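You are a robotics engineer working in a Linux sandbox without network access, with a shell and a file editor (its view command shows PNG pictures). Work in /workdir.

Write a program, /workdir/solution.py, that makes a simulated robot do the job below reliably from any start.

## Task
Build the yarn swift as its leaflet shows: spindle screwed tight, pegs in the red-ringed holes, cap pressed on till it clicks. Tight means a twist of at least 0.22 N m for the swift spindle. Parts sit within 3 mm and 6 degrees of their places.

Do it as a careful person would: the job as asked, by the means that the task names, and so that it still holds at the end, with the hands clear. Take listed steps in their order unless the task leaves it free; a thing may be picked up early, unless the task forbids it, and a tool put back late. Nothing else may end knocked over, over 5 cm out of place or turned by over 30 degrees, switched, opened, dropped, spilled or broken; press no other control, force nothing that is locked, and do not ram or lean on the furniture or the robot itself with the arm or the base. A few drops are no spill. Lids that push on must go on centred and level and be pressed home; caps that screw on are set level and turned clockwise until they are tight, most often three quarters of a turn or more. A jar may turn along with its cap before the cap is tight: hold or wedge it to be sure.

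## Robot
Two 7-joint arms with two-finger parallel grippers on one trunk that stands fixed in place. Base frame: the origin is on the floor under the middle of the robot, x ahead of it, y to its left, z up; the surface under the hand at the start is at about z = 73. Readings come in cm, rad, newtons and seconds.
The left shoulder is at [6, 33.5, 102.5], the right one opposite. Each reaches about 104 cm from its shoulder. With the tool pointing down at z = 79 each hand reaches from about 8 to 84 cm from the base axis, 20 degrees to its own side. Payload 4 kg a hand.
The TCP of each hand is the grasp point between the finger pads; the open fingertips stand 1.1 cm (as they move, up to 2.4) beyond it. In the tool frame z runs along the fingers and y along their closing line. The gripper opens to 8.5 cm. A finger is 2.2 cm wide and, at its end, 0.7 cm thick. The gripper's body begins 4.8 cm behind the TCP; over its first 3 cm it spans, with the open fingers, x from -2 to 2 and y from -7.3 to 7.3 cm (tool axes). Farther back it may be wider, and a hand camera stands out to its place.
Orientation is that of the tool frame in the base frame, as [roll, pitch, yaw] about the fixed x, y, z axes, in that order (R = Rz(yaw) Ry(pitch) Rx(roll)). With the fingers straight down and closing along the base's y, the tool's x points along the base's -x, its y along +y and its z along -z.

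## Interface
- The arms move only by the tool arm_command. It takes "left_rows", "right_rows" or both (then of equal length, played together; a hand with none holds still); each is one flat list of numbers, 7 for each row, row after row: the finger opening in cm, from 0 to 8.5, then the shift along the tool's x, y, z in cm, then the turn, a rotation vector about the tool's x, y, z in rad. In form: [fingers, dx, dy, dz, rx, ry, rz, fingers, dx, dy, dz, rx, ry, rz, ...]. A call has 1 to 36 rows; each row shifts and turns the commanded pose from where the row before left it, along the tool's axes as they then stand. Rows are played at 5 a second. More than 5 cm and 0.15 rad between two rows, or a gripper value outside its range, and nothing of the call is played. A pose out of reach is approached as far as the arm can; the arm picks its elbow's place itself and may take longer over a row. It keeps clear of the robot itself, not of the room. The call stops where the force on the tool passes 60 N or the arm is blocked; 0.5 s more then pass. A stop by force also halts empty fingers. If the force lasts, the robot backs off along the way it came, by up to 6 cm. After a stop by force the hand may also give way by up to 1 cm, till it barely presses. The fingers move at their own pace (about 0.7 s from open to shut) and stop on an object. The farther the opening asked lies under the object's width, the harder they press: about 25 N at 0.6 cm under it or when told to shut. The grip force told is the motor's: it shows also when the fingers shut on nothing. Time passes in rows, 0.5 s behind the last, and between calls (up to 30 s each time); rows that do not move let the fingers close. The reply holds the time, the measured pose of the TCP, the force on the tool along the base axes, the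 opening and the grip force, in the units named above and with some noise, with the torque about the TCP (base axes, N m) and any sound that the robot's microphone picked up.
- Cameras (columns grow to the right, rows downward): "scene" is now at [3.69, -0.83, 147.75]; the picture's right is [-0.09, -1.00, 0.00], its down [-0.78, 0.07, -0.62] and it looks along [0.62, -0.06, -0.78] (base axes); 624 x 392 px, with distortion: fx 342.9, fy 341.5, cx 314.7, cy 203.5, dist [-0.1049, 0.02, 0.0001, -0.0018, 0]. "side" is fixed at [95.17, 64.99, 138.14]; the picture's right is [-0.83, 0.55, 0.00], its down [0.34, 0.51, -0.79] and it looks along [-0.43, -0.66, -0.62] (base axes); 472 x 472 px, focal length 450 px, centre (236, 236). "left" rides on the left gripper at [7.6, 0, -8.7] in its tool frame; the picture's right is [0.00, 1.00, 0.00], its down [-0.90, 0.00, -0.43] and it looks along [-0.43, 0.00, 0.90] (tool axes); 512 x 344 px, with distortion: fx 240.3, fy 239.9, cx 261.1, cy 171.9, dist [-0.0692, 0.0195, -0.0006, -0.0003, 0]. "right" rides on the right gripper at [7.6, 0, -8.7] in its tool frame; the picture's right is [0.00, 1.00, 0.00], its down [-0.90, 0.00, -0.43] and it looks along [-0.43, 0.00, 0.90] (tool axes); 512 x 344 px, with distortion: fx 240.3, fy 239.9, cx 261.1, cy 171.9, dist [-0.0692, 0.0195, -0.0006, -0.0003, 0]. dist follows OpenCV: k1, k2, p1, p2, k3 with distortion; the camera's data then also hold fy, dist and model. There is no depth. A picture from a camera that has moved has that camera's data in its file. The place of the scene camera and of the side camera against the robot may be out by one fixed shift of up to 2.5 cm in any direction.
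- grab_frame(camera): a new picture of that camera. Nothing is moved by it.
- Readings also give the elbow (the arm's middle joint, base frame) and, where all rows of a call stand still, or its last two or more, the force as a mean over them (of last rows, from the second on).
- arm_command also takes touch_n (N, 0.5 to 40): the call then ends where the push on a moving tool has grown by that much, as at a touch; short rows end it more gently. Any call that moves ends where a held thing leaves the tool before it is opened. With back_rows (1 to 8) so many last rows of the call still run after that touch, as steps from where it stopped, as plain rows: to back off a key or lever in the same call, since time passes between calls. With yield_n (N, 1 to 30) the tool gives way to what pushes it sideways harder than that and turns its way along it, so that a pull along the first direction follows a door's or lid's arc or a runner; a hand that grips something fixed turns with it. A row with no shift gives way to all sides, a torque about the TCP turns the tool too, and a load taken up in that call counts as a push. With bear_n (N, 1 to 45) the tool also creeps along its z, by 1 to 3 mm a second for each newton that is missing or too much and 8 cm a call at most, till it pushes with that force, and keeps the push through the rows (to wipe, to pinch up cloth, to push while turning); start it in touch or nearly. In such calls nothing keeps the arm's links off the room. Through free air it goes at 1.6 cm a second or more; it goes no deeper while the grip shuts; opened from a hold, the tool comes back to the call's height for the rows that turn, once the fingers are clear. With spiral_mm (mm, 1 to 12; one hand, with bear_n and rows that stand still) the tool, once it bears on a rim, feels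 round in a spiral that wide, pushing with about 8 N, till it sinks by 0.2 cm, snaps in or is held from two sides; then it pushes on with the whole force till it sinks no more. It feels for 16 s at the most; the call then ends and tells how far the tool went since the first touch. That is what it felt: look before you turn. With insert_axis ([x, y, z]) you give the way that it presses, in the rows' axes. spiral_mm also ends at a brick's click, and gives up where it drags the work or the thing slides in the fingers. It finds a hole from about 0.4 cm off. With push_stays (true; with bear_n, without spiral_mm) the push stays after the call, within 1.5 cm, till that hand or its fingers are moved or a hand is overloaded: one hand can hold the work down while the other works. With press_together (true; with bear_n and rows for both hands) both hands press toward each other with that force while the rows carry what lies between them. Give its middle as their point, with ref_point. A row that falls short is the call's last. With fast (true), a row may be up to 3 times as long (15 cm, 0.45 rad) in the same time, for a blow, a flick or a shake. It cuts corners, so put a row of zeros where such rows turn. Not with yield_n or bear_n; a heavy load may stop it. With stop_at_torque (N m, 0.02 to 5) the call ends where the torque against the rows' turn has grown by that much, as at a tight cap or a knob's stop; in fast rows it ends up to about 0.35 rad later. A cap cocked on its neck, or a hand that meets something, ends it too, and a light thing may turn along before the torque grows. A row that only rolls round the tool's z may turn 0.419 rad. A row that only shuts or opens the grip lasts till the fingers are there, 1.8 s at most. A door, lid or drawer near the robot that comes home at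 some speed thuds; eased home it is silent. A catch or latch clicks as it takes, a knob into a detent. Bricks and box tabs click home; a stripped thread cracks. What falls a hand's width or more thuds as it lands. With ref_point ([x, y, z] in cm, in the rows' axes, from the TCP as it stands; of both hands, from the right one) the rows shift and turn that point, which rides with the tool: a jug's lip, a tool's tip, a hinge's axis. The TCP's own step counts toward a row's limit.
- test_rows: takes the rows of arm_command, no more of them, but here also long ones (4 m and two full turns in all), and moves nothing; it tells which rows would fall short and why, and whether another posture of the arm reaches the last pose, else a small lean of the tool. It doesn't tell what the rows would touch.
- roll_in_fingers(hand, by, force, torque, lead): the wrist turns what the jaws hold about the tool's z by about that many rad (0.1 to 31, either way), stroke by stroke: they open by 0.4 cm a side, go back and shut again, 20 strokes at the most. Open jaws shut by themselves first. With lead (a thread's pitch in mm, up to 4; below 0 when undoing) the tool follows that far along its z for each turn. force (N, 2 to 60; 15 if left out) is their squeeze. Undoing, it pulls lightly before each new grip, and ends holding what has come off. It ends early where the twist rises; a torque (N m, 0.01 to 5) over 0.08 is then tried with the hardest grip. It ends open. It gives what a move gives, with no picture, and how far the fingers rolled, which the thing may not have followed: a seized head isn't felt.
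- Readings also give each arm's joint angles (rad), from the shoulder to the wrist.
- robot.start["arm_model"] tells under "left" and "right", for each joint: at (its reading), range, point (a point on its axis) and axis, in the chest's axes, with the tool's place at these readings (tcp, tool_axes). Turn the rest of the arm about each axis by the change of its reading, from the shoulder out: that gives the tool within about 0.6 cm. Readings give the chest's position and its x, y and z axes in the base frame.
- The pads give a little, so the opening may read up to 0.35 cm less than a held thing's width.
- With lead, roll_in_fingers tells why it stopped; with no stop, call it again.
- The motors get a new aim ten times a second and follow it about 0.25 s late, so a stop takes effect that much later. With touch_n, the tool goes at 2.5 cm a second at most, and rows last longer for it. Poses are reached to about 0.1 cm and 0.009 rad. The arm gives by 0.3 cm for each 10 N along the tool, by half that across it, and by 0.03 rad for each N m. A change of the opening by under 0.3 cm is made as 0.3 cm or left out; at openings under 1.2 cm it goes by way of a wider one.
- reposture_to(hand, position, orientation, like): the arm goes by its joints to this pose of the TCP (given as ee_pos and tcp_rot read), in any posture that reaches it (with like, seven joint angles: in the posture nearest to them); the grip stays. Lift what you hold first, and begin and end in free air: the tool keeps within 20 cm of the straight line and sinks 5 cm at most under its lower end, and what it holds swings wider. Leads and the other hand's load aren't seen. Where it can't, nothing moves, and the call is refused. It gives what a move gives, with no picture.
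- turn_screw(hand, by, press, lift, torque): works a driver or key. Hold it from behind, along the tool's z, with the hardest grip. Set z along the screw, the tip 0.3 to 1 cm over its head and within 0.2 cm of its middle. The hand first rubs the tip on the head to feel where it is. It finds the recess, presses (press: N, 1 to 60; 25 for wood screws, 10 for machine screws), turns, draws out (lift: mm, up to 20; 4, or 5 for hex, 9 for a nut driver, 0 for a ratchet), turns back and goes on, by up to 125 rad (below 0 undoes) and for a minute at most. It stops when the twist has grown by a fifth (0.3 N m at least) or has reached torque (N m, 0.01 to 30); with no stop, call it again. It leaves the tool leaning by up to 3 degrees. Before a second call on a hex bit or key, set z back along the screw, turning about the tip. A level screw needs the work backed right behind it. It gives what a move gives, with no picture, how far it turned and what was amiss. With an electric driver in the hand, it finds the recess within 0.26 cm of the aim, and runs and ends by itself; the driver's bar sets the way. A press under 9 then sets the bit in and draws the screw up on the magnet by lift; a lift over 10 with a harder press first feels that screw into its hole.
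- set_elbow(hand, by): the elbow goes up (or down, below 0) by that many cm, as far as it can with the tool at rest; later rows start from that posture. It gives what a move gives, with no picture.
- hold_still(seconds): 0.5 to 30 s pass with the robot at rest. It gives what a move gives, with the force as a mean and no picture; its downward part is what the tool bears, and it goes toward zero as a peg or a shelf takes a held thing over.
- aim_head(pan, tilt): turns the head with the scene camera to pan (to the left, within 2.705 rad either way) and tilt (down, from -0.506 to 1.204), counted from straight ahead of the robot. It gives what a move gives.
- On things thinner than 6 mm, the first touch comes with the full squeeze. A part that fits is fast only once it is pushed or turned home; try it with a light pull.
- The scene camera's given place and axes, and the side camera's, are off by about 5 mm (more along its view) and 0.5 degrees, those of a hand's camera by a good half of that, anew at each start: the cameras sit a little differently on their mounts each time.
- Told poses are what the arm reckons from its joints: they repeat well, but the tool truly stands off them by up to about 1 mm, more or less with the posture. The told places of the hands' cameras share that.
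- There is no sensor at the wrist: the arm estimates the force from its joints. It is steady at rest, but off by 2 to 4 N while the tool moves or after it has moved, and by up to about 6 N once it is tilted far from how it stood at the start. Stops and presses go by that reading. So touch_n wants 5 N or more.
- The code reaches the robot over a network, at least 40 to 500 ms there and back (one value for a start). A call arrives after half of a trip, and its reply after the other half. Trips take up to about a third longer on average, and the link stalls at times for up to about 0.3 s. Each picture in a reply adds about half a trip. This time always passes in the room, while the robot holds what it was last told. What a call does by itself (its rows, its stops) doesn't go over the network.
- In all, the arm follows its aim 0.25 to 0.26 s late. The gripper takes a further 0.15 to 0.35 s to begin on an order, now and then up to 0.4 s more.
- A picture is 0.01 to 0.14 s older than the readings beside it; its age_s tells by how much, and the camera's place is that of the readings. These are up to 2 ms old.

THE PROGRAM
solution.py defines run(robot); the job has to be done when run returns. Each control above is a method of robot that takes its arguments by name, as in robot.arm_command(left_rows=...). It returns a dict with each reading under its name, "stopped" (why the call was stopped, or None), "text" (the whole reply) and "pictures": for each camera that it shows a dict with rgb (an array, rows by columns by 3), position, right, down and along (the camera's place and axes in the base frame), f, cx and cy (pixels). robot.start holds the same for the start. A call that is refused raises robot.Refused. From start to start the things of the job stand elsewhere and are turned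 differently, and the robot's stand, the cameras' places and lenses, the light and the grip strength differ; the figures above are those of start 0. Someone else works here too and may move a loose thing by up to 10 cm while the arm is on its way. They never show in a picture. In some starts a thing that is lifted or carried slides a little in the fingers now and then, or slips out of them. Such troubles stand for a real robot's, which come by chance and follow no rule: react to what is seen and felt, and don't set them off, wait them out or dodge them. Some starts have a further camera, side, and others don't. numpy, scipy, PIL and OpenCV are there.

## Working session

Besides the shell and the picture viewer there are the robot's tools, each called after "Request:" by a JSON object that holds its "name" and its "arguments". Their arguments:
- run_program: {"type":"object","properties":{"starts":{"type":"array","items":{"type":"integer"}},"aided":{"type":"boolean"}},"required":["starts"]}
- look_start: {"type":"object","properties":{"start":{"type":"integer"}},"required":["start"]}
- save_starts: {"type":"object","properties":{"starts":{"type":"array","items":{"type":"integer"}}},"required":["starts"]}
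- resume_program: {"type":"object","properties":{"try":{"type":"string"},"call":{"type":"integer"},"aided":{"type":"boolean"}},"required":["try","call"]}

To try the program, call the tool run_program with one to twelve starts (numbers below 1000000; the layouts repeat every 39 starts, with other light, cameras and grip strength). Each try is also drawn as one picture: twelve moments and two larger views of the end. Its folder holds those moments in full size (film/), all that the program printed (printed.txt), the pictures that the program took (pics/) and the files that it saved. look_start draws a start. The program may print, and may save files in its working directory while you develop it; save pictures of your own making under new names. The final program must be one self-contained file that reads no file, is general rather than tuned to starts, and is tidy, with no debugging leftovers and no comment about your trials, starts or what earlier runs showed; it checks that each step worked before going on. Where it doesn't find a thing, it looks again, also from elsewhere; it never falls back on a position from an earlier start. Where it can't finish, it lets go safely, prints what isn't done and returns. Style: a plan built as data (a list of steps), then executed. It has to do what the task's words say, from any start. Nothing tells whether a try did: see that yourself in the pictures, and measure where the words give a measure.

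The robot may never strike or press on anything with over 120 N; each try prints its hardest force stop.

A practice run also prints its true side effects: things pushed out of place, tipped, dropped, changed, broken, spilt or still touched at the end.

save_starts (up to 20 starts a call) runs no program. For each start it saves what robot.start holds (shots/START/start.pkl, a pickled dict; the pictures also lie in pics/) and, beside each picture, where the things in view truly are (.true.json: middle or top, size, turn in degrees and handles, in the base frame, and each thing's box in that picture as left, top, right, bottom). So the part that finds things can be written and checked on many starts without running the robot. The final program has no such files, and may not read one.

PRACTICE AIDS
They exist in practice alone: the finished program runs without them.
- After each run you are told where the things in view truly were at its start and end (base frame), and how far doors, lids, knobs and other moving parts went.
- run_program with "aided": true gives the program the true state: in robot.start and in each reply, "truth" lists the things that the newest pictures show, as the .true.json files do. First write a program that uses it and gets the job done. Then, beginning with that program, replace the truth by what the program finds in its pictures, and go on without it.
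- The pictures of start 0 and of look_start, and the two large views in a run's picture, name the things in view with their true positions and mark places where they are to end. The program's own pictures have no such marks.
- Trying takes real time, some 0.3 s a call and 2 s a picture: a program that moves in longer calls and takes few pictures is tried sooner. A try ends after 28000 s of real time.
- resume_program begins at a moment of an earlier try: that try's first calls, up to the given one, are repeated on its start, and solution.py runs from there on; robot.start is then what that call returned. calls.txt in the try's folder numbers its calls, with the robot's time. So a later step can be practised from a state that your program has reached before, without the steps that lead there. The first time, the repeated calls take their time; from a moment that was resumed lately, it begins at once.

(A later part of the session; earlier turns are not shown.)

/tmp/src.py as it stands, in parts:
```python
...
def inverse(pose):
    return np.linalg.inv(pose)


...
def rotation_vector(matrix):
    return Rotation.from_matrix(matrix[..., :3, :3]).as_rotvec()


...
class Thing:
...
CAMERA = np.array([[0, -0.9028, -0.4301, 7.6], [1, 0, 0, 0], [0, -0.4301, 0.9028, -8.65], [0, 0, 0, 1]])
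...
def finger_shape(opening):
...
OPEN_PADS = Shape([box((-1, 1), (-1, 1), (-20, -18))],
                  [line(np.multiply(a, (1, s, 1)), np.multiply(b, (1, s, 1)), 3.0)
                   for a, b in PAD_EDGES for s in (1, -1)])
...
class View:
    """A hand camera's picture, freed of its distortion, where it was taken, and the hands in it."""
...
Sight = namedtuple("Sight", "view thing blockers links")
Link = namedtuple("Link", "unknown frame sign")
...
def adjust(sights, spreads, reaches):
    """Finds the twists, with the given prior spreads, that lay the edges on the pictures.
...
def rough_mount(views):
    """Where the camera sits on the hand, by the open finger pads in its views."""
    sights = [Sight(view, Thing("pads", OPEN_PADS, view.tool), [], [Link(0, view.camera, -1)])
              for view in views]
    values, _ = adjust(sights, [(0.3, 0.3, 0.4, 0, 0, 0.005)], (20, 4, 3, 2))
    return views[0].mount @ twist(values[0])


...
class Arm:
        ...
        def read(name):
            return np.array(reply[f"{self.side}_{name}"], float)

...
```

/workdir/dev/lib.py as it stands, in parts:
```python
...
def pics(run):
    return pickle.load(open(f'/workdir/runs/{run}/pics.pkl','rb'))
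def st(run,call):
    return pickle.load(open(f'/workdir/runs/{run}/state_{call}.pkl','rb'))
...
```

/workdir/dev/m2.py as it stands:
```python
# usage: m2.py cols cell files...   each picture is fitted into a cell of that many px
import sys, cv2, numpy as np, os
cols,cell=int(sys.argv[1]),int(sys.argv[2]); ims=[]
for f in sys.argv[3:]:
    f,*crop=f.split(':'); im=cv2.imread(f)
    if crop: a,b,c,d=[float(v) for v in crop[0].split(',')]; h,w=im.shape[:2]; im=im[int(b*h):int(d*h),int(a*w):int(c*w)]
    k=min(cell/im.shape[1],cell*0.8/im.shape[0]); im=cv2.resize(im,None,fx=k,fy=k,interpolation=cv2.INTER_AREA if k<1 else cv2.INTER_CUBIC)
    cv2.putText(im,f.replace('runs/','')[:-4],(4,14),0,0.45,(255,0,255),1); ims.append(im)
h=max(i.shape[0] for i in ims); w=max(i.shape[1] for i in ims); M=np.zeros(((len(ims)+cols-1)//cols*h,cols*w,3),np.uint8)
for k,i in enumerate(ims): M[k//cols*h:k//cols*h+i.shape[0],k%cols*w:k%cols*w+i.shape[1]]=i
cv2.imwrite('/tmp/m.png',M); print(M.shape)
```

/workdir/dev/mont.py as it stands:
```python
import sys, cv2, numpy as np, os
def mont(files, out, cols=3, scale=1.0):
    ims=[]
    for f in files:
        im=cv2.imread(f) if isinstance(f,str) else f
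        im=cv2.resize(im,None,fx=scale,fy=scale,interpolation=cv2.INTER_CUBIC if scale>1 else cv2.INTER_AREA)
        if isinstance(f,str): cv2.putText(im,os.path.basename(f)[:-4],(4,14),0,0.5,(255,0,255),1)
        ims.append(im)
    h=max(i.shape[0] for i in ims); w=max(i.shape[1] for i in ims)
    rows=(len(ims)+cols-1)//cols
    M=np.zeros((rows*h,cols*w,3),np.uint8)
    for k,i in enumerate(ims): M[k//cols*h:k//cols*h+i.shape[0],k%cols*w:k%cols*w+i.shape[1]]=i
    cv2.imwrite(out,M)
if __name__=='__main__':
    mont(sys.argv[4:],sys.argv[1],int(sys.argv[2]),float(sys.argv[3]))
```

```bash
cd /workdir && python3 dev/m2.py 3 520 runs/022_start66/fit001_0.jpg runs/022_start66/fit002_0.jpg runs/022_start66/fit003_0.jpg runs/022_start71/fit005_0.jpg runs/022_start71/fit006_0.jpg runs/022_start71/fit008_0.jpg
```

```text
(832, 1560, 3)
```

View /tmp/m.png

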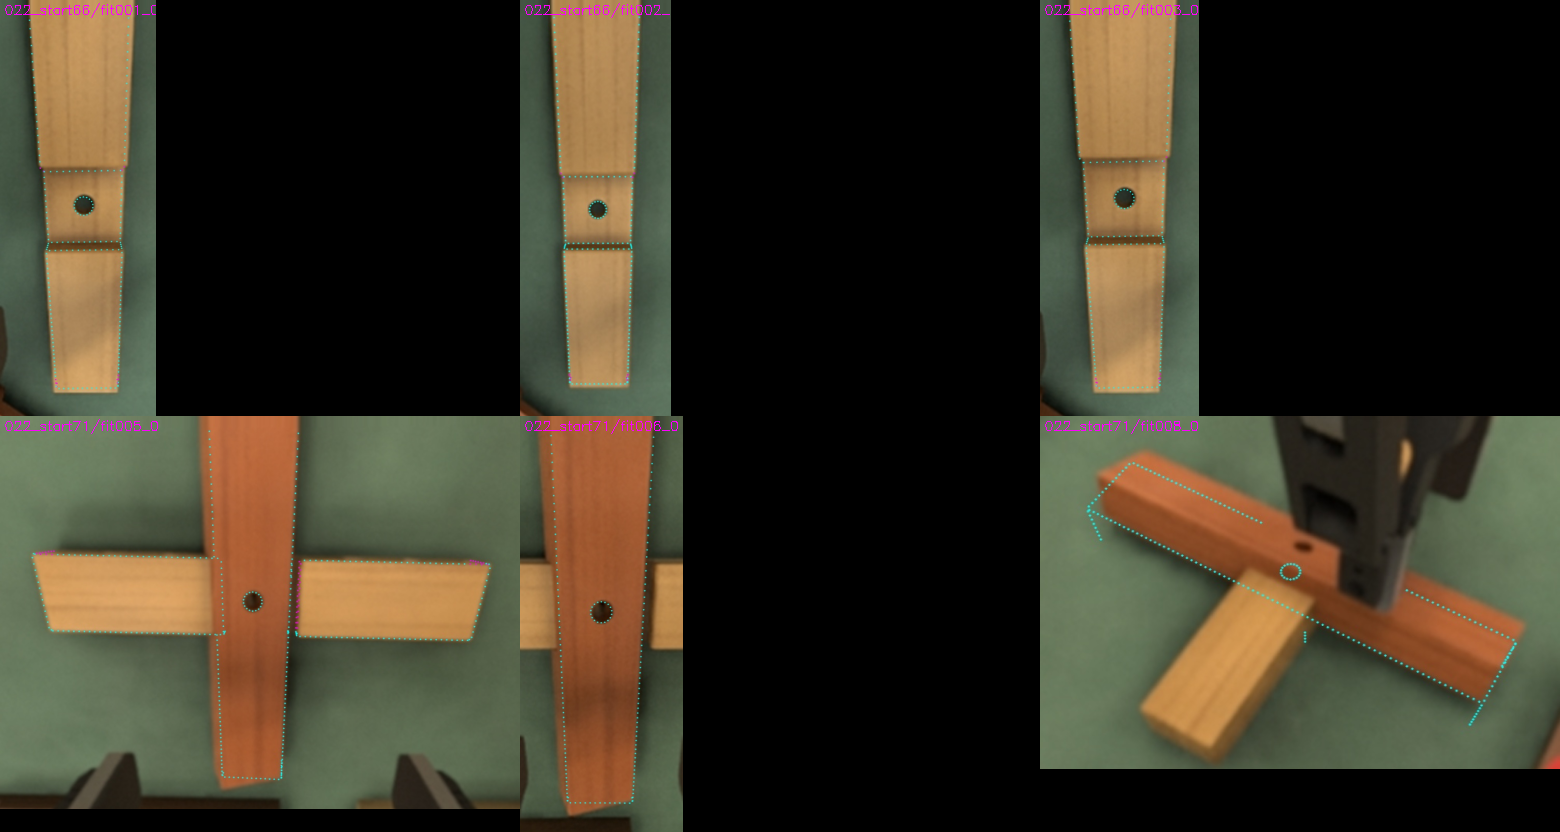

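```bash
cd /workdir && cat > dev/calib_test.py <<'EOF'
exec(open('/workdir/dev/lib.py').read())
from multiprocessing import Pool
cv2.setNumThreads(1)
runs={}
for d in sorted(glob.glob('/workdir/runs/01[3-9]_*')+glob.glob('/workdir/runs/0[2-9]*_*')):
    if os.path.exists(d+'/pics.pkl') and glob.glob(d+'/state_*.pkl'):
        calls=sorted(int(f.split('_')[-1][:-4]) for f in glob.glob(d+'/state_*.pkl'))
        if st(os.path.basename(d),calls[0])['number']==1: runs[int(d.split('start')[1])]=os.path.basename(d),calls[0]
def six(m):
    P=inverse(CAMERA)@m; return np.r_[P[:3,3],rotation_vector(P)*57.3]
def one(n):
    run,call=runs[n]; S=st(run,call); by=[[],[]]
    for p in pics(run):
        if p['call']>call: break
        v=View(p,CAMERA,[]); v.hands=[Thing('fingers',finger_shape(8.5),v.tool)]; by[p['cam']=='right'].append(v)
    s=''
    for k,views in enumerate(by):
        m=rough_mount(views); f=S['arms'][k]['mount']; sh=[]
        for mm in (m,f):
            for v in views: v.mount=mm
            sc=adjust([Sight(v,Thing('pads',OPEN_PADS,v.tool),[],[Link(0,v.camera,-1)]) for v in views],[(0,)*6],(2,))[1].sum(0); sh.append(sc[0]/sc[1])
        s+=f'{n:3d} {"LR"[k]} rough {six(m).round(2)} {sh[0]:.2f} final {six(f).round(2)} {sh[1]:.2f} floor {S["floor"]:.2f}\n'
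    return s
if __name__=='__main__':
    sel=[int(a) for a in sys.argv[1:]] or sorted(runs)
    with Pool(2) as pool: print(''.join(pool.map(one,sel,1)))
EOF
OMP_NUM_THREADS=1 OPENBLAS_NUM_THREADS=1 python3 dev/calib_test.py > /tmp/cal.txt; sort -k1,1n /tmp/cal.txt | awk 'NF' | python3 -c "
import sys,re,numpy as np
L=[l.rstrip() for l in sys.stdin]
A=np.array([[float(x) for x in re.findall(r'-?\d+\.\d*',l)] for l in L])
np.set_printoptions(precision=2,suppress=True,linewidth=200)
print(np.median(A,0)); print(A.std(0))
for i in np.argsort(A[:,13])[:6]: print(L[i])
print()
for i in np.argsort(-np.abs(A[:,9]))[:5]: print(L[i])
print([l for l in L if l.split()[0] in('66',)])
"
```

```text
[ 0.03  0.08  0.04  0.    0.    0.02  0.94 -0.01  0.08  0.06 -0.01  0.08  0.02  0.95 73.86]
[0.16 0.18 0.33 0.   0.   0.21 0.04 0.16 0.18 0.33 0.16 0.18 0.19 0.03 0.03]
 66 L rough [ 0.04  0.36  0.25  0.    0.   -0.05] 0.72 final [ 0.05  0.42  0.23  0.29 -0.05  0.02] 0.72 floor 73.88
  0 R rough [ 0.01 -0.1  -0.01  0.    0.    0.43] 0.88 final [-0.06 -0.1  -0.01  0.    0.29  0.34] 0.89 floor 73.90
  4 R rough [ 0.15 -0.03  0.08  0.    0.    0.02] 0.89 final [ 0.15 -0.01  0.07  0.1   0.01  0.02] 0.89 floor 73.86
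 25 L rough [ 0.22  0.25  0.37  0.   -0.   -0.09] 0.90 final [ 0.23  0.26  0.37  0.04 -0.08 -0.07] 0.90 floor 73.84
 71 L rough [ 0.05  0.3  -0.32 -0.   -0.   -0.34] 0.90 final [ 0.05  0.26 -0.32 -0.26  0.02 -0.34] 0.90 floor 73.89
 21 L rough [0.03 0.16 0.4  0.   0.   0.23] 0.89 final [-0.02  0.21  0.39  0.35  0.21  0.15] 0.91 floor 73.84

  1 R rough [-0.08  0.07 -0.7  -0.   -0.   -0.23] 0.94 final [-0.08  0.07 -0.7  -0.   -0.01 -0.26] 0.94 floor 73.84
 20 R rough [0.05 0.09 0.67 0.   0.   0.34] 0.93 final [ 0.06  0.1   0.67  0.03 -0.02  0.4 ] 0.93 floor 73.85
 75 R rough [ 0.11  0.14 -0.67 -0.    0.    0.12] 0.96 final [ 0.12  0.11 -0.66 -0.16 -0.01  0.18] 0.96 floor 73.89
 19 L rough [-0.16 -0.02  0.63  0.    0.    0.08] 0.95 final [-0.15 -0.01  0.63  0.07  0.03  0.14] 0.95 floor 73.83
 73 L rough [-0.02  0.08 -0.61  0.    0.   -0.04] 0.97 final [-0.01  0.08 -0.62 -0.02 -0.04 -0.06] 0.96 floor 73.86
[' 66 L rough [ 0.04  0.36  0.25  0.    0.   -0.05] 0.72 final [ 0.05  0.42  0.23  0.29 -0.05  0.02] 0.72 floor 73.88', ' 66 R rough [-0.09 -0.02  0.2  -0.    0.    0.21] 0.95 final [-0.11 -0.06  0.21 -0.26  0.1   0.19] 0.95 floor 73.88']
```

```bash
cd /workdir && wc -l src/*.py && cat src/a_geometry.py src/b_kit.py
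```

```text
  221 src/a_geometry.py
  116 src/b_kit.py
  201 src/c_vision.py
  218 src/d_finding.py
  212 src/e_arm.py
  255 src/f_planning.py
  435 src/g_cell.py
  298 src/h_job.py
   57 src/i_plan.py
 2013 total
"""Builds the yarn swift of the leaflet with two arms and their hand cameras.

Lengths are in cm and poses are 4 x 4 matrices in the robot's base frame. Parts are
found by their colour, measured by fitting their edges, and measured again in the
fingers before they are mated. PLAN, at the end of the file, lists the steps.
"""
import re
from collections import Counter, namedtuple
from contextlib import suppress
from functools import lru_cache
from itertools import islice

import cv2
import numpy as np
from scipy.ndimage import maximum_filter1d
from scipy.spatial import ConvexHull, cKDTree
from scipy.spatial.transform import Rotation

X, Y, Z = np.eye(3)
DEG = np.pi / 180


class Setback(Exception):
    """Something did not go as expected; the step looks again and starts over."""


# ---------------------------------------------------------------- poses

def shift(offset):
    pose = np.eye(4)
    pose[:3, 3] = offset
    return pose


def turn(vector):
    pose = np.eye(4)
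    pose[:3, :3] = Rotation.from_rotvec(np.asarray(vector, float)).as_matrix()
    return pose


def flat(x, y, z, yaw=0.0):
    return shift([x, y, z]) @ turn(Z * yaw)


def twist(six):
    return shift(six[:3]) @ turn(six[3:])


def inverse(pose):
    return np.linalg.inv(pose)


def carry(pose, points):
    return np.asarray(points) @ pose[:3, :3].T + pose[:3, 3]


def carry_each(poses, points):
    return points @ np.swapaxes(poses[..., :3, :3], -1, -2) + poses[..., None, :3, 3]


def raised(pose, by):
    return shift(Z * by) @ pose


def place_of(pose):
    return pose[:3, 3]


def yaw_of(pose):
    return np.arctan2(pose[1, 0], pose[0, 0])


def rotation_vector(matrix):
    return Rotation.from_matrix(matrix[..., :3, :3]).as_rotvec()


def wrap(angle, period=2 * np.pi):
    return (angle + period / 2) % period - period / 2


def length(vectors):
    return np.linalg.norm(vectors, axis=-1)


def unit(vectors):
    return vectors / np.maximum(length(vectors), 1e-9)[..., None]


def circle(radius, z=0.0, count=24, x=0.0):
    angles = np.arange(count) * 2 * np.pi / count
    return np.c_[x + radius * np.cos(angles), radius * np.sin(angles), np.full(count, z)]


def lattice(*axes):
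    return np.stack(np.meshgrid(*axes, indexing="ij"), -1).reshape(-1, len(axes))


# ---------------------------------------------------------------- shapes

class Solid:
    """A convex body, given by its corners."""

    def __init__(self, corners):
        self.corners = np.asarray(corners, float)
        self.hull = ConvexHull(self.corners)
        self.planes = np.unique(self.hull.equations.round(4), axis=0)
        self.low, self.high = self.corners.min(0), self.corners.max(0)

    def distance(self, points):
        return (points @ self.planes[:, :3].T + self.planes[:, 3]).max(-1)

    def hides(self, eye, points, shrink):
        """Which of the points the body covers, seen from the eye."""
        near = eye @ self.planes[:, :3].T + self.planes[:, 3] + shrink
        far = points @ self.planes[:, :3].T + self.planes[:, 3] + shrink
        cut = near / np.where(np.abs(near - far) < 1e-9, 1e-9, near - far)
        enter = np.where(near > 0, np.where(far > 0, 2, cut), 0).max(1)
        leave = np.where((near <= 0) & (far > 0), cut, 1).min(1)
        return enter < leave

    def skin(self, spacing):
        """Points spread over the surface."""
        points = []
        for a, b, c in self.corners[self.hull.simplices]:
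            n = int(max(length(b - a), length(c - a), length(c - b)) / spacing * 2) + 1
            u, v = lattice(range(n + 1), range(n + 1)).T / n
            points.append((a + u[:, None] * (b - a) + v[:, None] * (c - a))[u + v <= 1.001])
        points = np.vstack(points)
        _, first = np.unique(np.round(points / spacing), axis=0, return_index=True)
        return np.vstack([self.corners, points[first]])


def box(xs, ys, zs):
    return Solid(lattice(xs, ys, zs))


def rod(*rings, count=12):
    """A turned body through (radius, height) rings."""
    return Solid(np.vstack([circle(r, z, count) for r, z in rings]))


def line(a, b, weight=1.0):
    """Samples of a straight edge: point, tangent and weight in each row."""
    a, b = np.asarray(a, float), np.asarray(b, float)
    count = max(2, int(length(b - a) / 0.25))
    inset = min(0.15 / length(b - a), 0.35)
    points = a + np.linspace(inset, 1 - inset, count)[:, None] * (b - a)
    return np.c_[points, np.tile(unit(b - a), (count, 1)), np.full(count, weight)]


def hoop(radius, z, x=0.0, weight=1.0):
    points = circle(radius, z, int(12 + radius * 16), x)
    return np.c_[points, unit(np.cross(Z, points - [x, 0, z])), np.full(len(points), weight)]


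def bend(below, ring, above):
    """The hoop where two flanks of a turned body meet, with the normals of both in each row."""
    rows = hoop(*ring)
    outward = unit(rows[:, :3] * [1, 1, 0])
    return np.hstack([rows] + [outward * dz - Z * dr for dr, dz in np.diff([below, ring, above], axis=0)])


def outline(corners, weight=1.0):
    return np.vstack([line(a, b, weight) for a, b in zip(corners, np.roll(corners, -1, 0))])


class Shape:
    """What a thing fills (solids), which edges it shows, and its turned profiles."""

    def __init__(self, solids, edges=(), profiles=()):
        self.solids = solids
        self.edges = np.vstack([np.empty((0, 7)), *edges])
        self.low = np.min([s.low for s in solids], 0)
        self.high = np.max([s.high for s in solids], 0)
        flanks = [line([r0, 0, z0], [r1, 0, z1]) for profile in profiles
                  for (r0, z0), (r1, z1) in zip(profile, profile[1:])]
        self.flanks = np.vstack([np.empty((0, 7)), *flanks])
        bends = [bend(*rings) for profile in profiles for rings in zip(profile, profile[1:], profile[2:])]
        self.bends = np.vstack([np.empty((0, 13)), *bends])

    @lru_cache(None)
    def skin(self, spacing=0.9):
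        return np.vstack([solid.skin(spacing) for solid in self.solids])

    def distance(self, points, reach=4.0):
        result = np.full(len(points), reach)
        for solid in self.solids:
            near = ((points > solid.low - reach) & (points < solid.high + reach)).all(1)
            if near.any():
                result[near] = np.minimum(result[near], solid.distance(points[near]))
        return result

    def contours(self, eye):
        """The fixed edges, and the outline of what is turned, as it is seen from the eye."""
        r, _, z, dr, _, dz, weight = self.flanks.T
        cosine = (r + dr * (eye[2] - z) / dz) / max(np.hypot(eye[0], eye[1]), 1e-6)
        seen = np.abs(cosine) < 0.95
        facing = (self.bends[:, 7:].reshape(-1, 2, 3) * (eye - self.bends[:, None, :3])).sum(2)
        rows = [self.edges, self.bends[facing.prod(1) < 0, :7]]
        for side in (1, -1):
            angle = np.arctan2(eye[1], eye[0]) + side * np.arccos(np.clip(cosine, -1, 1))
            c, s = np.cos(angle), np.sin(angle)
            rows.append(np.c_[r * c, r * s, z, dr * c, dr * s, dz, weight][seen])
        return np.vstack(rows)


class Thing:
    def __init__(self, kind, shape, pose):
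        self.kind, self.shape, self.pose = kind, shape, pose

    def at(self, pose):
        return Thing(self.kind, self.shape, pose)

    def distance(self, points):
        return self.shape.distance(carry(inverse(self.pose), points))

    def hides(self, eye, points, shrink=0.04):
        back = inverse(self.pose)
        eye, points = carry(back, eye), carry(back, points)
        return np.any([solid.hides(eye, points, shrink) for solid in self.shape.solids], 0)


# ---------------------------------------------------------------- the kit
# Bars lie along their x with the origin in the middle of the underside. Turned parts
# stand along their z with the origin on the face that they rest on when fitted.

BARS = ("dark arm", "pale arm", "foot", "cross bar")
BORE = 0.425
FOOT_HEIGHT, ARM_HEIGHT, WASHER_HEIGHT, CAP_HEIGHT = 2.0, 1.6, 0.4, 2.6
KNOB_HEIGHT, STUD, PIN, PIN_RADIUS = 3.4, 1.8, 3.4, 0.39
PIN_TOP = KNOB_HEIGHT + PIN
TENON, TENON_RADIUS, PEG_HEIGHT, RING_AT = 1.4, 0.36, 8.2, 14.0
SURFACE_GUESS, BOARD_THICKNESS = 73.0, 0.9


def bar(span, width, height, notch_up, holes=()):
    """A bar with a half-lap notch and a bore in its middle."""
    x, y, notch, middle = span / 2, width / 2, width / 2 + 0.04, height / 2
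    back, face = (0, height) if notch_up else (height, 0)
    solids = [box((-x, -notch), (-y, y), (0, height)), box((notch, x), (-y, y), (0, height)),
              box((-notch - 0.2, notch + 0.2), (-y, y), (back, middle))]
    side = [(-x, back), (x, back), (x, face), (notch, face), (notch, middle),
            (-notch, middle), (-notch, face), (-x, face)]
    edges = [outline([(a, s * y, z) for a, z in side], 0.5) for s in (1, -1)]
    edges += [line((a, -y, z), (a, y, z)) for a, z in side]
    edges.append(hoop(BORE, middle if notch_up else height, weight=2.0))
    for a in (s * hole for hole in holes for s in (1, -1)):
        edges += [hoop(r, height, a, 2.0) for r in ((BORE, 1.25) if abs(a) == RING_AT else (BORE,))]
    edges = np.vstack(edges)
    return Shape(solids, [edges[edges[:, 2] > 0.1]])


def turned(profiles, hoops):
    solids = [rod(a, b) for profile in profiles for a, b in zip(profile, profile[1:])]
    return Shape(solids, [hoop(*ring) for ring in hoops], profiles)


KNOB_PROFILE = [(1.87, 0), (2.03, 0.18), (2.03, KNOB_HEIGHT - 0.18), (1.84, KNOB_HEIGHT)]
PEG_PROFILE = [(0.88, 0), (0.89, 0.8), (0.63, 2.9), (0.62, 4.6), (0.89, 6.6), (0.88, 7.6), (0.55, PEG_HEIGHT)]
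SHAPES = {
    "foot": bar(20, 3.4, FOOT_HEIGHT, True),
    "cross bar": bar(20, 3.4, FOOT_HEIGHT, False),
    "dark arm": bar(39, 3.0, ARM_HEIGHT, True, (10, RING_AT, 18)),
    "pale arm": bar(39, 3.0, ARM_HEIGHT, False, (10, RING_AT, 18)),
    "washer": turned([[(2.0, 0), (2.0, WASHER_HEIGHT)]],
                     [(1.99, WASHER_HEIGHT - 0.03), (2.0, 0), (0.48, WASHER_HEIGHT, 0, 2.0)]),
    "spindle": turned([[(PIN_RADIUS, -STUD), (PIN_RADIUS, 0)], KNOB_PROFILE,
                       [(PIN_RADIUS, KNOB_HEIGHT), (PIN_RADIUS, PIN_TOP - 0.18), (0.25, PIN_TOP)]],
                      [KNOB_PROFILE[0], KNOB_PROFILE[-1], (0.35, -STUD), (0.25, PIN_TOP)]),
    "peg": turned([[(TENON_RADIUS, -TENON), (TENON_RADIUS, 0)], PEG_PROFILE],
                  [(0.87, 0), (0.3, -TENON), (0.55, PEG_HEIGHT, 0, 0.5)]),
    "cap": turned([[(1.28, 0), (1.28, 1.97), (1.0, 2.45)]], [(1.27, 0), (1.0, 2.45), (BORE, 0, 0, 2.0)]),
}
# Radius and middle height of the body that a turned part lies on.
BODIES = {"spindle": (2.05, KNOB_HEIGHT / 2), "peg": (0.9, PEG_HEIGHT / 2), "cap": (1.3, CAP_HEIGHT / 2)}

# The work board has its origin in the middle of its top, with x pointing away from the robot.
BOARD_HALF = np.array([29.0, 43.0])
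BOARD_CORNERS = np.c_[BOARD_HALF * [(1, 1), (-1, 1), (-1, -1), (1, -1)], np.zeros(4)]
PEG_SOCKETS = lattice((-9.0, -1.0), (-25.0, -34.0))
SPINDLE_SOCKET, WASHER_POST = np.array([-4.0, 35.0]), np.array([-14.0, 35.0])
SOCKET_HEIGHT, POST_HEIGHT = 1.6, 0.8


def block(x, y, half, height):
    return box((x - half, x + half), (y - half, y + half), (0, height))


def board_shape():
    solids = [block(*at, 1.25, SOCKET_HEIGHT) for at in PEG_SOCKETS]
    solids += [block(*SPINDLE_SOCKET, 1.2, 2.0), block(*WASHER_POST, 1.0, POST_HEIGHT)]
    return Shape(solids, [outline(BOARD_CORNERS)[::4]])


SHAPES["board"] = board_shape()
SHAPES["leaflet"] = Shape([Solid([(x, y, z) for x, z in ((-9.8, 0), (9.7, 0), (4.4, 26.6), (3.0, 26.6))
                                  for y in (-21, 21)])])
LEAFLET_AT = np.array([19.0, 0, 0])


# ---------------------------------------------------------------- the hand

FULL_OPENING = 8.5
CAMERA = np.array([[0, -0.9028, -0.4301, 7.6], [1, 0, 0, 0], [0, -0.4301, 0.9028, -8.65], [0, 0, 0, 1]])


def fingertip(opening):
    """How far the fingertips stand beyond the TCP."""
    return np.sqrt(5.7 ** 2 - (opening / 2 - 0.55) ** 2) - 3.24


@lru_cache(None)
def finger_shape(opening):
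    y, tip = opening / 2, fingertip(opening)
    solids = []
    for s in (1, -1):
        solids.append(box((-1.1, 1.1), (s * y, s * (y + 0.75)), (tip - 3.75, tip)))
        solids.append(box((-0.8, 0.8), (s * (y + 0.7), s * (y + 1.4)), (tip - 4, tip - 0.6)))
        solids.append(box((-1.4, 1.4), (s * y, s * (y + 3)), (tip - 5.4, tip - 3.75)))
        elbow = -6.0 - 0.35 * opening
        solids.append(Solid([(x, s * a, z) for x in (-1.95, 1.95) for a, z in (
            (y + 0.1, tip - 4), (y + 3, tip - 4.2), (6.5, elbow + 0.8), (6.2, elbow - 0.8), (0.8, -8))]))
    return Shape(solids)


PAD_EDGES = [((-1.1, 4.24, -2.5), (-1.1, 4.24, 0.5)), ((-0.6, 4.25, 1.07), (0.6, 4.25, 1.07)),
             ((1.0, 4.3, 0.81), (1.0, 4.9, 0.81)), ((1.1, 4.37, -2.5), (1.1, 4.37, 0.4)),
             ((1.1, 4.4, -2.7), (1.1, 4.9, -2.7)), ((1.1, 4.88, -2.5), (1.1, 4.88, 0.4))]
OPEN_PADS = Shape([box((-1, 1), (-1, 1), (-20, -18))],
                  [line(np.multiply(a, (1, s, 1)), np.multiply(b, (1, s, 1)), 3.0)
                   for a, b in PAD_EDGES for s in (1, -1)])
PALM = Shape([box((-2, 2), (-3.8, 3.8), (-9.5, -4.6)),
              rod((3.9, -9.5), (3.9, -22), (4.7, -27), (4.7, -35)),
              box((-5.6, -2.7), (-1.6, 1.6), (-11.8, -7.8)),
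              box((3.5, 9.8), (-1.5, 1.5), (-12.2, -7.9)),
              box((3.5, 8), (-4.8, 4.8), (-15.8, -13.6))])
```

```bash
cd /workdir && cat src/c_vision.py src/d_finding.py
```

```text
# ---------------------------------------------------------------- pictures

class View:
    """A hand camera's picture, freed of its distortion, where it was taken, and the hands in it."""

    def __init__(self, picture, mount, hands):
        lens = np.array([[picture["f"], 0, picture["cx"]],
                         [0, picture.get("fy", picture["f"]), picture["cy"]], [0, 0, 1.0]])
        height, width = picture["rgb"].shape[:2]
        self.lens = lens + [[0, 0, 20], [0, 0, 12], [0, 0, 0]]
        u, v = cv2.initUndistortRectifyMap(lens, np.array(picture.get("dist", np.zeros(5)), float),
                                           None, self.lens, (width + 40, height + 24), cv2.CV_32FC1)
        self.image = cv2.remap(picture["rgb"].astype(np.float32), u, v, cv2.INTER_CUBIC,
                               borderMode=cv2.BORDER_REPLICATE)
        self.smooth = cv2.GaussianBlur(self.image, (0, 0), 0.6)
        self.inside = (u > 1) & (u < width - 2) & (v > 1) & (v < height - 2)
        told = shift(picture["position"])
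        told[:3, :3] = Rotation.from_matrix(
            np.array([picture["right"], picture["down"], picture["along"]]).T).as_matrix()
        self.tool = told @ inverse(CAMERA)
        self.mount, self.hands = mount, hands

    @property
    def camera(self):
        return self.tool @ self.mount

    def project(self, points, camera=None):
        """Pixels and depths of points of the base frame."""
        local = carry(inverse(self.camera if camera is None else camera), points) @ self.lens.T
        return local[..., :2] / np.maximum(local[..., 2:], 0.5), local[..., 2]

    def shadow(self, things, margin):
        """The pixels that the things cover, widened by a margin."""
        mask = np.zeros(self.inside.shape, np.uint8)
        for thing in things:
            for solid in thing.shape.solids:
                pixels, depth = self.project(carry(thing.pose, solid.corners))
                if (depth > 0.5).sum() > 2:
                    corners = pixels[depth > 0.5].clip(-4000, 4000).round().astype(np.int32)
                    cv2.fillConvexPoly(mask, cv2.convexHull(corners), 1)
        return cv2.dilate(mask, np.ones((2 * margin + 1,) * 2, np.uint8)) > 0


def facing(view, point):
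    """A frame at the point whose z runs along the line of sight."""
    along = unit(point - place_of(view.camera))
    return shift(point) @ turn(unit(np.cross(Z, along)) * np.arccos(along[2]))


def sample(image, pixels):
    pixels = pixels.astype(np.float32)
    return cv2.remap(image, pixels[..., 0], pixels[..., 1], cv2.INTER_LINEAR)


# ---------------------------------------------------------------- fitting edges

Edges = namedtuple("Edges", "points normals weights pixels offsets strengths")


def visible_edges(view, thing, blockers):
    """The thing's edge samples that show clearly in the view: points, pixels, normals, weights."""
    eye = place_of(view.camera)
    rows = thing.shape.contours(carry(inverse(thing.pose), eye))
    points = carry(thing.pose, rows[:, :3])
    pixels, depth = view.project(points)
    ahead, _ = view.project(carry(thing.pose, rows[:, :3] + 0.05 * rows[:, 3:6]))
    normals = unit(ahead - pixels)[:, ::-1] * [1, -1]
    keep = (depth > 3) & (length(ahead - pixels) > 0.012 * view.lens[0, 0] / np.maximum(depth, 1))
    keep &= sample(view.inside.astype(np.float32), pixels[None])[0] > 0.99
    keep[keep] = ~thing.hides(eye, points[keep], 0.06)
    for other in blockers:
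        keep[keep] = ~other.hides(eye, points[keep], -0.12 if other.kind == "fingers" else 0.06)
    rows, points, pixels, normals = rows[keep], points[keep], pixels[keep], normals[keep]
    weights = rows[:, 6].copy()
    a, b = cKDTree(pixels).query_pairs(3.5, output_type="ndarray").T
    gap = np.abs(((pixels[a] - pixels[b]) * normals[a]).sum(1))
    crowded = (np.abs((normals[a] * normals[b]).sum(1)) > 0.97) & (gap > 0.6) & (gap < 2.6)
    weights[np.r_[a[crowded], b[crowded]]] *= 0.15
    return rows[:, :3], pixels, normals, weights


def seek_edges(view, thing, blockers, reach):
    """Looks across each visible edge of the thing for the steps in the picture."""
    points, pixels, normals, weights = visible_edges(view, thing, blockers)
    if len(points) < 4:
        return None
    steps = np.arange(-reach - 1.5, reach + 1.6, 0.5)
    across = pixels[:, None] + steps[:, None] * normals[:, None]
    along = normals[:, None, ::-1] * [0.7, -0.7]
    colours = sum(sample(view.smooth, across + k * along) for k in (-1, 0, 1)) / 3
    slope = length(colours[:, 4:] - colours[:, :-4]) / 2
    before, peak, after = slope[:, :-2], slope[:, 1:-1], slope[:, 2:]
    bend = np.minimum(before - 2 * peak + after, -1e-6)
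    offsets = steps[3:-3] + 0.25 * (before - after) / bend
    strength = np.where((peak > before) & (peak >= after), np.clip((peak - 2.5) / 10, 0, 1), 0)
    strength *= np.sqrt(peak / np.maximum(peak.max(1, keepdims=True), 1e-6))
    best = np.argsort(-strength, 1)[:, :3 + reach // 4]
    return Edges(points, normals, weights, pixels, np.take_along_axis(offsets, best, 1),
                 np.take_along_axis(strength, best, 1))


def match(edges, slid, slack):
    """For samples slid along their normals: the miss to the likeliest step, and its support."""
    misses = edges.offsets - slid[..., None]
    support = edges.strengths / (1 + (misses / slack) ** 2) ** 2
    best = support.argmax(-1)[..., None]
    return np.take_along_axis(misses, best, -1)[..., 0], np.take_along_axis(support, best, -1)[..., 0]


# A sight is one thing in one view. Each of its links names an unknown twist, given in a
# frame, that moves the thing (sign 1) or the camera (sign -1).
Sight = namedtuple("Sight", "view thing blockers links")
Link = namedtuple("Link", "unknown frame sign")


def unknown(spreads, spread, frame, sign=1):
    """Adds an unknown twist with that prior spread to the list, and returns a link to it."""
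    spreads.append(spread)
    return Link(len(spreads) - 1, frame, sign)


def group_links(spreads, things, spread, frame):
    """Links for things that move as one, but for the play of a bar in another's notch."""
    whole = unknown(spreads, spread, frame)
    return [[unknown(spreads, (0.02, 0.02, 0, 0, 0, 0.015), thing.pose), whole] if n and thing.kind in BARS else [whole]
            for n, thing in enumerate(things)]


def moved(sight, values):
    """A sight's thing as it stands against its view, with the unknown twists applied."""
    pose = sight.thing.pose
    for link in sight.links:
        motion = twist(values[link.unknown])
        pose = link.frame @ (motion if link.sign > 0 else inverse(motion)) @ inverse(link.frame) @ pose
    return sight.thing.at(pose)


def sliding(sight, edges, values):
    """How far the twists have slid each sample along its normal, and how fast they do so."""
    view = sight.view
    points = carry(moved(sight, values).pose, edges.points)
    pixels, depth = view.project(points)
    rate = edges.normals @ view.lens[:2]
    rate[:, 2] -= (edges.normals * pixels).sum(1)
    rate = rate / depth[:, None] @ view.camera[:3, :3].T
    jacobian = np.zeros((len(points), len(values), 6))
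    for link in sight.links:
        parts = rate, np.cross(points - place_of(link.frame), rate)
        jacobian[:, link.unknown] = link.sign * np.hstack([part @ link.frame[:3, :3] for part in parts])
    return ((pixels - edges.pixels) * edges.normals).sum(1), jacobian.reshape(len(points), -1)


def scan(sights, spreads, reach):
    """Of many twists drawn within the spreads, those under which most edge is borne out."""
    spreads, random = np.array(spreads, float), np.random.default_rng(0)
    best, found = np.zeros_like(spreads), []
    for sight in sights:
        edges = seek_edges(sight.view, sight.thing, sight.blockers, reach)
        if edges is not None:
            found.append((edges, sliding(sight, edges, best)[1]))
    singly = [(np.eye(len(spreads))[n, :, None], 2.0) for n in reversed(range(len(spreads)))]
    for scale, slack in [(1.0, 3.5), (0.4, 2.5)] + singly + [(0.15, 2.0)]:
        trials = best + scale * spreads * random.normal(size=(400,) + spreads.shape)
        trials[0] = best
        total = -0.3 * ((trials / np.maximum(spreads, 1e-6)) ** 2).sum((1, 2))
        for edges, jacobian in found:
            total += match(edges, trials.reshape(400, -1) @ jacobian.T, slack)[1] @ edges.weights
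        best = trials[total.argmax()]
    return best


def adjust(sights, spreads, reaches):
    """Finds the twists, with the given prior spreads, that lay the edges on the pictures.

    Edges are sought within each of the reaches in turn, in pixels. Returns the twists,
    and for each sight the amount of edge that is borne out and the amount that should show.
    """
    prior = 1 / np.maximum(np.ravel(spreads), 1e-5) ** 2
    values = np.zeros((len(spreads), 6))
    for reach in reaches:
        if reach > 6:
            values = scan(sights, spreads, reach)
            continue
        found = [seek_edges(s.view, moved(s, values), s.blockers, reach) for s in sights]
        for slack in (reach * 0.6, reach * 0.45, reach * 0.3):
            normal, pull = np.diag(prior), -prior * values.ravel()
            for sight, edges in zip(sights, found):
                if edges is not None:
                    slid, jacobian = sliding(sight, edges, values)
                    miss, support = match(edges, slid, slack)
                    weighted = jacobian.T * (support * edges.weights / max(slack, 1.0))
                    normal += weighted @ jacobian
                    pull += weighted @ miss
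            values += np.linalg.solve(normal, pull).reshape(-1, 6)
    scores = np.zeros((len(sights), 2))
    for score, sight, edges in zip(scores, sights, found):
        if edges is not None:
            support = match(edges, sliding(sight, edges, values)[0], 1.5)[1]
            score[:] = support @ edges.weights, edges.weights.sum()
    return values, scores


# ---------------------------------------------------------------- finding things by colour

# Mean and spread of log(red / green), log(blue / green) and log(green), against the board's.
TINTS = {
    "board": ((0, 0, -0.1), (0.08, 0.08, 0.6)),
    "foot": ((0.46, -0.29, 0.2), (0.07, 0.07, 0.25)),
    "cross bar": ((0.67, -0.23, -0.05), (0.08, 0.1, 0.25)),
    "dark arm": ((0.47, -0.01, -0.25), (0.08, 0.08, 0.3)),
    "pale arm": ((0.3, -0.09, 0.48), (0.1, 0.07, 0.16)),
    "washer": ((0.2, 0.15, 0.62), (0.08, 0.08, 0.22)),
    "spindle": ((0.5, -0.08, -0.45), (0.09, 0.1, 0.45)),
    "peg": ((0.71, -0.32, -0.35), (0.09, 0.11, 0.4)),
    "cap": ((1.13, 0.09, -0.5), (0.18, 0.12, 0.45)),
}
TO_TINTS = np.float32([[1, 0, 0], [-1, -1, 1], [0, 1, 0]])
# Length, width and height of the patch of its colour that a lying part shows from above.
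PATCHES = {
    "foot": (20, 3.4, 2.0), "cross bar": (20, 3.4, 2.0), "dark arm": (39, 3.0, 1.6),
    "pale arm": (39, 3.0, 1.6), "washer": (3.4, 3.4, 0.8), "spindle": (3.4, 3.4, 2.1),
    "peg": (8.0, 1.4, 0.9), "cap": (2.4, 2.4, 1.3),
}
# A bar's patch tells its line well, but less well where along it the bar lies.
SLIDES = sorted(np.arange(-7, 8) * 1.5, key=abs)
MAP_STEP = 0.5
MAP = np.stack(np.meshgrid(np.arange(5, 115, MAP_STEP), np.arange(-80, 80, MAP_STEP), indexing="ij"), -1)


@lru_cache(64)
def likeness(view, kind):
    """For each pixel, how like the colour of that kind of thing it is, from 0 to 1."""
    logs = np.log(np.maximum(view.smooth, 0) + 8)
    tints = logs @ TO_TINTS
    board = (tints[..., 0] < -0.04) & (tints[..., 1] < -0.05) & (view.smooth[..., 1] > 35)
    if board.mean() < 0.02:
        return np.zeros(board.shape, np.float32)
    mean, spread = np.float32(TINTS[kind])
    mean += np.median(tints[board], 0)
    # An overexposed channel may be as bright as the others and the kind's colour suggest.
    hue = np.float32([mean[0], 0, mean[1]])
    logs = np.where(view.smooth > 205, (logs - hue).max(-1, keepdims=True) + hue, logs)
    return np.exp(-0.5 * (((logs @ TO_TINTS - mean) / spread) ** 2).sum(-1))


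def colour_at(points, kind, views, covers):
    """How like the kind's colour the points look, and how well they are seen."""
    total, weight = np.zeros((2,) + points.shape[:-1], np.float32)
    for view in views:
        pixels, depth = view.project(points)
        free = view.inside & ~view.shadow(view.hands + covers, 2)
        seen = sample(free.astype(np.float32), pixels) * (depth > 3) * (30 / np.maximum(depth, 15)) ** 2
        total += seen * sample(likeness(view, kind), pixels)
        weight += seen
    return total / np.maximum(weight, 1e-6), np.minimum(weight * 5, 1)


def patches(kind, size, height, yaws, views, covers, count=2):
    """The places (x, y, yaw) where a rectangle of the kind's colour shows best."""
    like, seen = colour_at(np.dstack([MAP, np.full(MAP.shape[:2], height)]), kind, views, covers)
    like = like * seen + 0.2 * (1 - seen)
    half = np.array(size) / 2
    span = np.arange(-int(length(half + 3) / MAP_STEP), int(length(half + 3) / MAP_STEP) + 1) * MAP_STEP
    x, y = np.meshgrid(span, span, indexing="ij")
    scores = []
    for yaw in yaws:
        c, s = np.cos(yaw), np.sin(yaw)
        out = np.maximum(np.abs(c * x + s * y) - half[0], np.abs(c * y - s * x) - half[1])
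        inner, rim = np.clip(0.5 - out / MAP_STEP, 0, 1), (out > 0.9) & (out < 2.4)
        scores.append(cv2.filter2D(like, -1, inner / inner.sum() - 0.7 * rim / rim.sum()))
    best, turns, found = np.max(scores, 0), np.argmax(scores, 0), []
    while len(found) < count and best.max() > (0.15 if not found else 0.7 * found[0][0]):
        cell = np.unravel_index(best.argmax(), best.shape)
        found.append((best[cell], (*MAP[cell], yaws[turns[cell]])))
        best[length(MAP - MAP[cell]) < 3] = 0
    return [place for _, place in found]


def lying(kind, x, y, z, yaw):
    """The pose of a turned part on its side, with the middle of its body over x, y."""
    radius, middle = BODIES[kind]
    return flat(x, y, z + radius, yaw) @ turn(Y * np.pi / 2) @ shift(-Z * middle)


def ways_to_rest(kind, x, y, z, yaw):
    """The poses in which a part may rest, given where its colour shows."""
    upright = flat(x, y, z, yaw)
    if kind in BARS:
        return [upright]
    if kind == "washer":
        return [upright, shift(Z * POST_HEIGHT) @ upright]
    if kind == "peg":
        return [lying(kind, x, y, z, yaw + a) for a in (0, np.pi)]
    on_side = [lying(kind, x, y, z, a) for a in np.arange(0, 360, 20) * DEG]
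    if kind == "spindle":
        return on_side + [shift(Z * 2.0) @ upright]
    return on_side + [upright, upright @ shift(Z * CAP_HEIGHT) @ turn(X * np.pi)]


def middle_of(thing):
    return carry(thing.pose, (thing.shape.low + thing.shape.high) / 2)


def refit(things, views, others, spread, reaches):
    """The one motion that fits the things to the views, and the share and amount of edge that bear it out."""
    frame, spreads = shift(middle_of(things[0])), []
    linked = list(zip(things, group_links(spreads, things, spread, frame)))
    sights = [Sight(view, thing, view.hands + others + [t for t in things if t is not thing], links)
              for view in views for thing, links in linked]
    values, scores = adjust(sights, spreads, reaches)
    amount, expected = scores.sum(0)
    return frame @ twist(values[0]) @ inverse(frame), amount / max(expected, 1.0), amount


Fit = namedtuple("Fit", "thing share amount merit")


def fitted(thing, views, others, reaches):
    """A resting thing, slid and turned to fit the views."""
    motion, share, amount = refit([thing], views, others, (0.6, 0.6, 0, 0, 0, 0.15), reaches)
    return Fit(thing.at(motion @ thing.pose), share, amount, amount * share ** 2)


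def least_share(kind):
    """The share of its edges that a thing must show, to count as seen. A bar's long ones prove little."""
    return 0.62 if kind in BARS else 0.36


def best_fit(kind, guesses, views, others, possible=lambda thing: True):
    """Of several lists of poses, the pose that the views bear out best, fitted to them; None if none is."""
    def ranked(fits):
        return sorted(fits, key=lambda fit: -fit.merit)

    fits = []
    for poses in guesses:
        things = [Thing(kind, SHAPES[kind], pose) for pose in poses]
        if len(things) > 4:
            things = [fit.thing for fit in ranked(fitted(thing, views, others, (5,)) for thing in things)[:4]]
        new = [fitted(thing, views, others, (12, 4, 3, 2)) for thing in things]
        fits = ranked(fits + [fit for fit in new if fit.amount > 15 and possible(fit.thing)])
        if fits and fits[0].share > 0.7:
            break
    return fits[0].thing if fits and fits[0].share > least_share(kind) - 0.04 else None


def on_board(board, points, margin=0.0):
    local = carry(inverse(board.pose), points)
    return (np.abs(local[..., :2]) < BOARD_HALF - margin).all(-1)


def find_board(views, top):
    """The green board, as the rectangle of its size that holds the most green."""
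    like, seen = colour_at(np.dstack([MAP, np.full(MAP.shape[:2], top)]), "board", views, [])
    green = cv2.morphologyEx((like * seen > 0.4).astype(np.uint8), cv2.MORPH_OPEN, np.ones((3, 3)))
    if green.sum() * MAP_STEP ** 2 < 1500:
        return None
    places = patches("board", 2 * BOARD_HALF, top, np.arange(-15, 16, 1.5) * DEG, views, [], 1)
    return best_fit("board", [[flat(x, y, top, yaw)] for x, y, yaw in places], views, [])


def find(kind, views, board, others, lift=0.0):
    """A part of that kind, that high over the board, that is none of the others; or None."""
    if kind == "peg":
        for x, y in PEG_SOCKETS:
            pose = board.pose @ shift([x, y, SOCKET_HEIGHT])
            shaft = carry(pose, np.outer(np.arange(1, 7.5, 0.5), Z))[None]
            like, seen = colour_at(shaft, kind, views, [t for t in others if t.kind != "peg"])
            if (like * seen).mean() > 0.3 and all(t.distance(shaft[0]).min() > 0 for t in others):
                return best_fit(kind, [[pose]], views, others + [board])
    top = board.pose[2, 3] + lift
    span, width, height = PATCHES[kind]
    yaws = np.arange(0, 180, 120 / span if span > width else 180) * DEG
    guesses = []
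    for x, y, yaw in patches(kind, (span, width), top + height, yaws, views, others):
        for on in {bool(on_board(board, [x, y, top], margin)) for margin in (-2.5, 2.5)}:
            poses = ways_to_rest(kind, x, y, top if on else top - BOARD_THICKNESS, yaw)
            slides = [along for along in SLIDES if abs(along) < (0.3 * span if kind in BARS else 1)]
            guesses += [[pose @ shift(X * along) for pose in poses] for along in slides]

    def possible(thing):
        """Whether it lies at the height of what is under it, and has this colour, not that of its twin in size."""
        skin, middle = carry(thing.pose, thing.shape.skin()), middle_of(thing)
        sunk, likes = skin[:, 2].min() < top - 0.5, {}
        for twin in (other for other in PATCHES if PATCHES[other] == PATCHES[kind]):
            like, seen = colour_at((0.7 * skin + 0.3 * middle)[None], twin, views, others)
            likes[twin] = (like * seen).mean() / max(seen.mean(), 0.4)
        return likes[kind] >= max(0.15, *likes.values()) and sunk != on_board(board, middle, -0.5 if sunk else -1.0)

    return best_fit(kind, guesses, views, others + [board], possible)


def rough_mount(views):
    """Where the camera sits on the hand, by the open finger pads in its views."""
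    sights = [Sight(view, Thing("pads", OPEN_PADS, view.tool), [], [Link(0, view.camera, -1)])
              for view in views]
    values, _ = adjust(sights, [(0.3, 0.3, 0.4, 0, 0, 0.005)], (20, 4, 3, 2))
    return views[0].mount @ twist(values[0])


def calibrate(views_by_hand, bars, others):
    """How each camera sits on its hand, from the bars and the open finger pads in its views.

    Returns the mounts, and the height by which the bars truly lie above where they were found.
    """
    spreads = [(0.15,) * 3 + (0.006,) * 3] * 2 + [(0, 0, 0.15, 0, 0, 0)]
    spreads += [(1, 1, 0.02, 0.001, 0.001, 0.05)] * len(bars)
    sights = []
    for hand, views in enumerate(views_by_hand):
        for view in views:
            mount = Link(hand, view.camera, -1)
            links = [Link(2, np.eye(4), 1), Link(len(spreads), view.tool, -1), mount]
            spreads.append((0.04,) * 3 + (0.001,) * 3)
            sights.append(Sight(view, Thing("pads", OPEN_PADS, view.tool), [], [mount]))
            for n, thing in enumerate(bars):
                blockers = view.hands + others + [b for b in bars if b is not thing]
                sights.append(Sight(view, thing, blockers, [Link(3 + n, thing.pose, 1)] + links))
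    values, _ = adjust(sights, spreads, (5, 4, 3, 2, 2))
    return [views[0].mount @ twist(value) for views, value in zip(views_by_hand, values)], values[2, 2]
```

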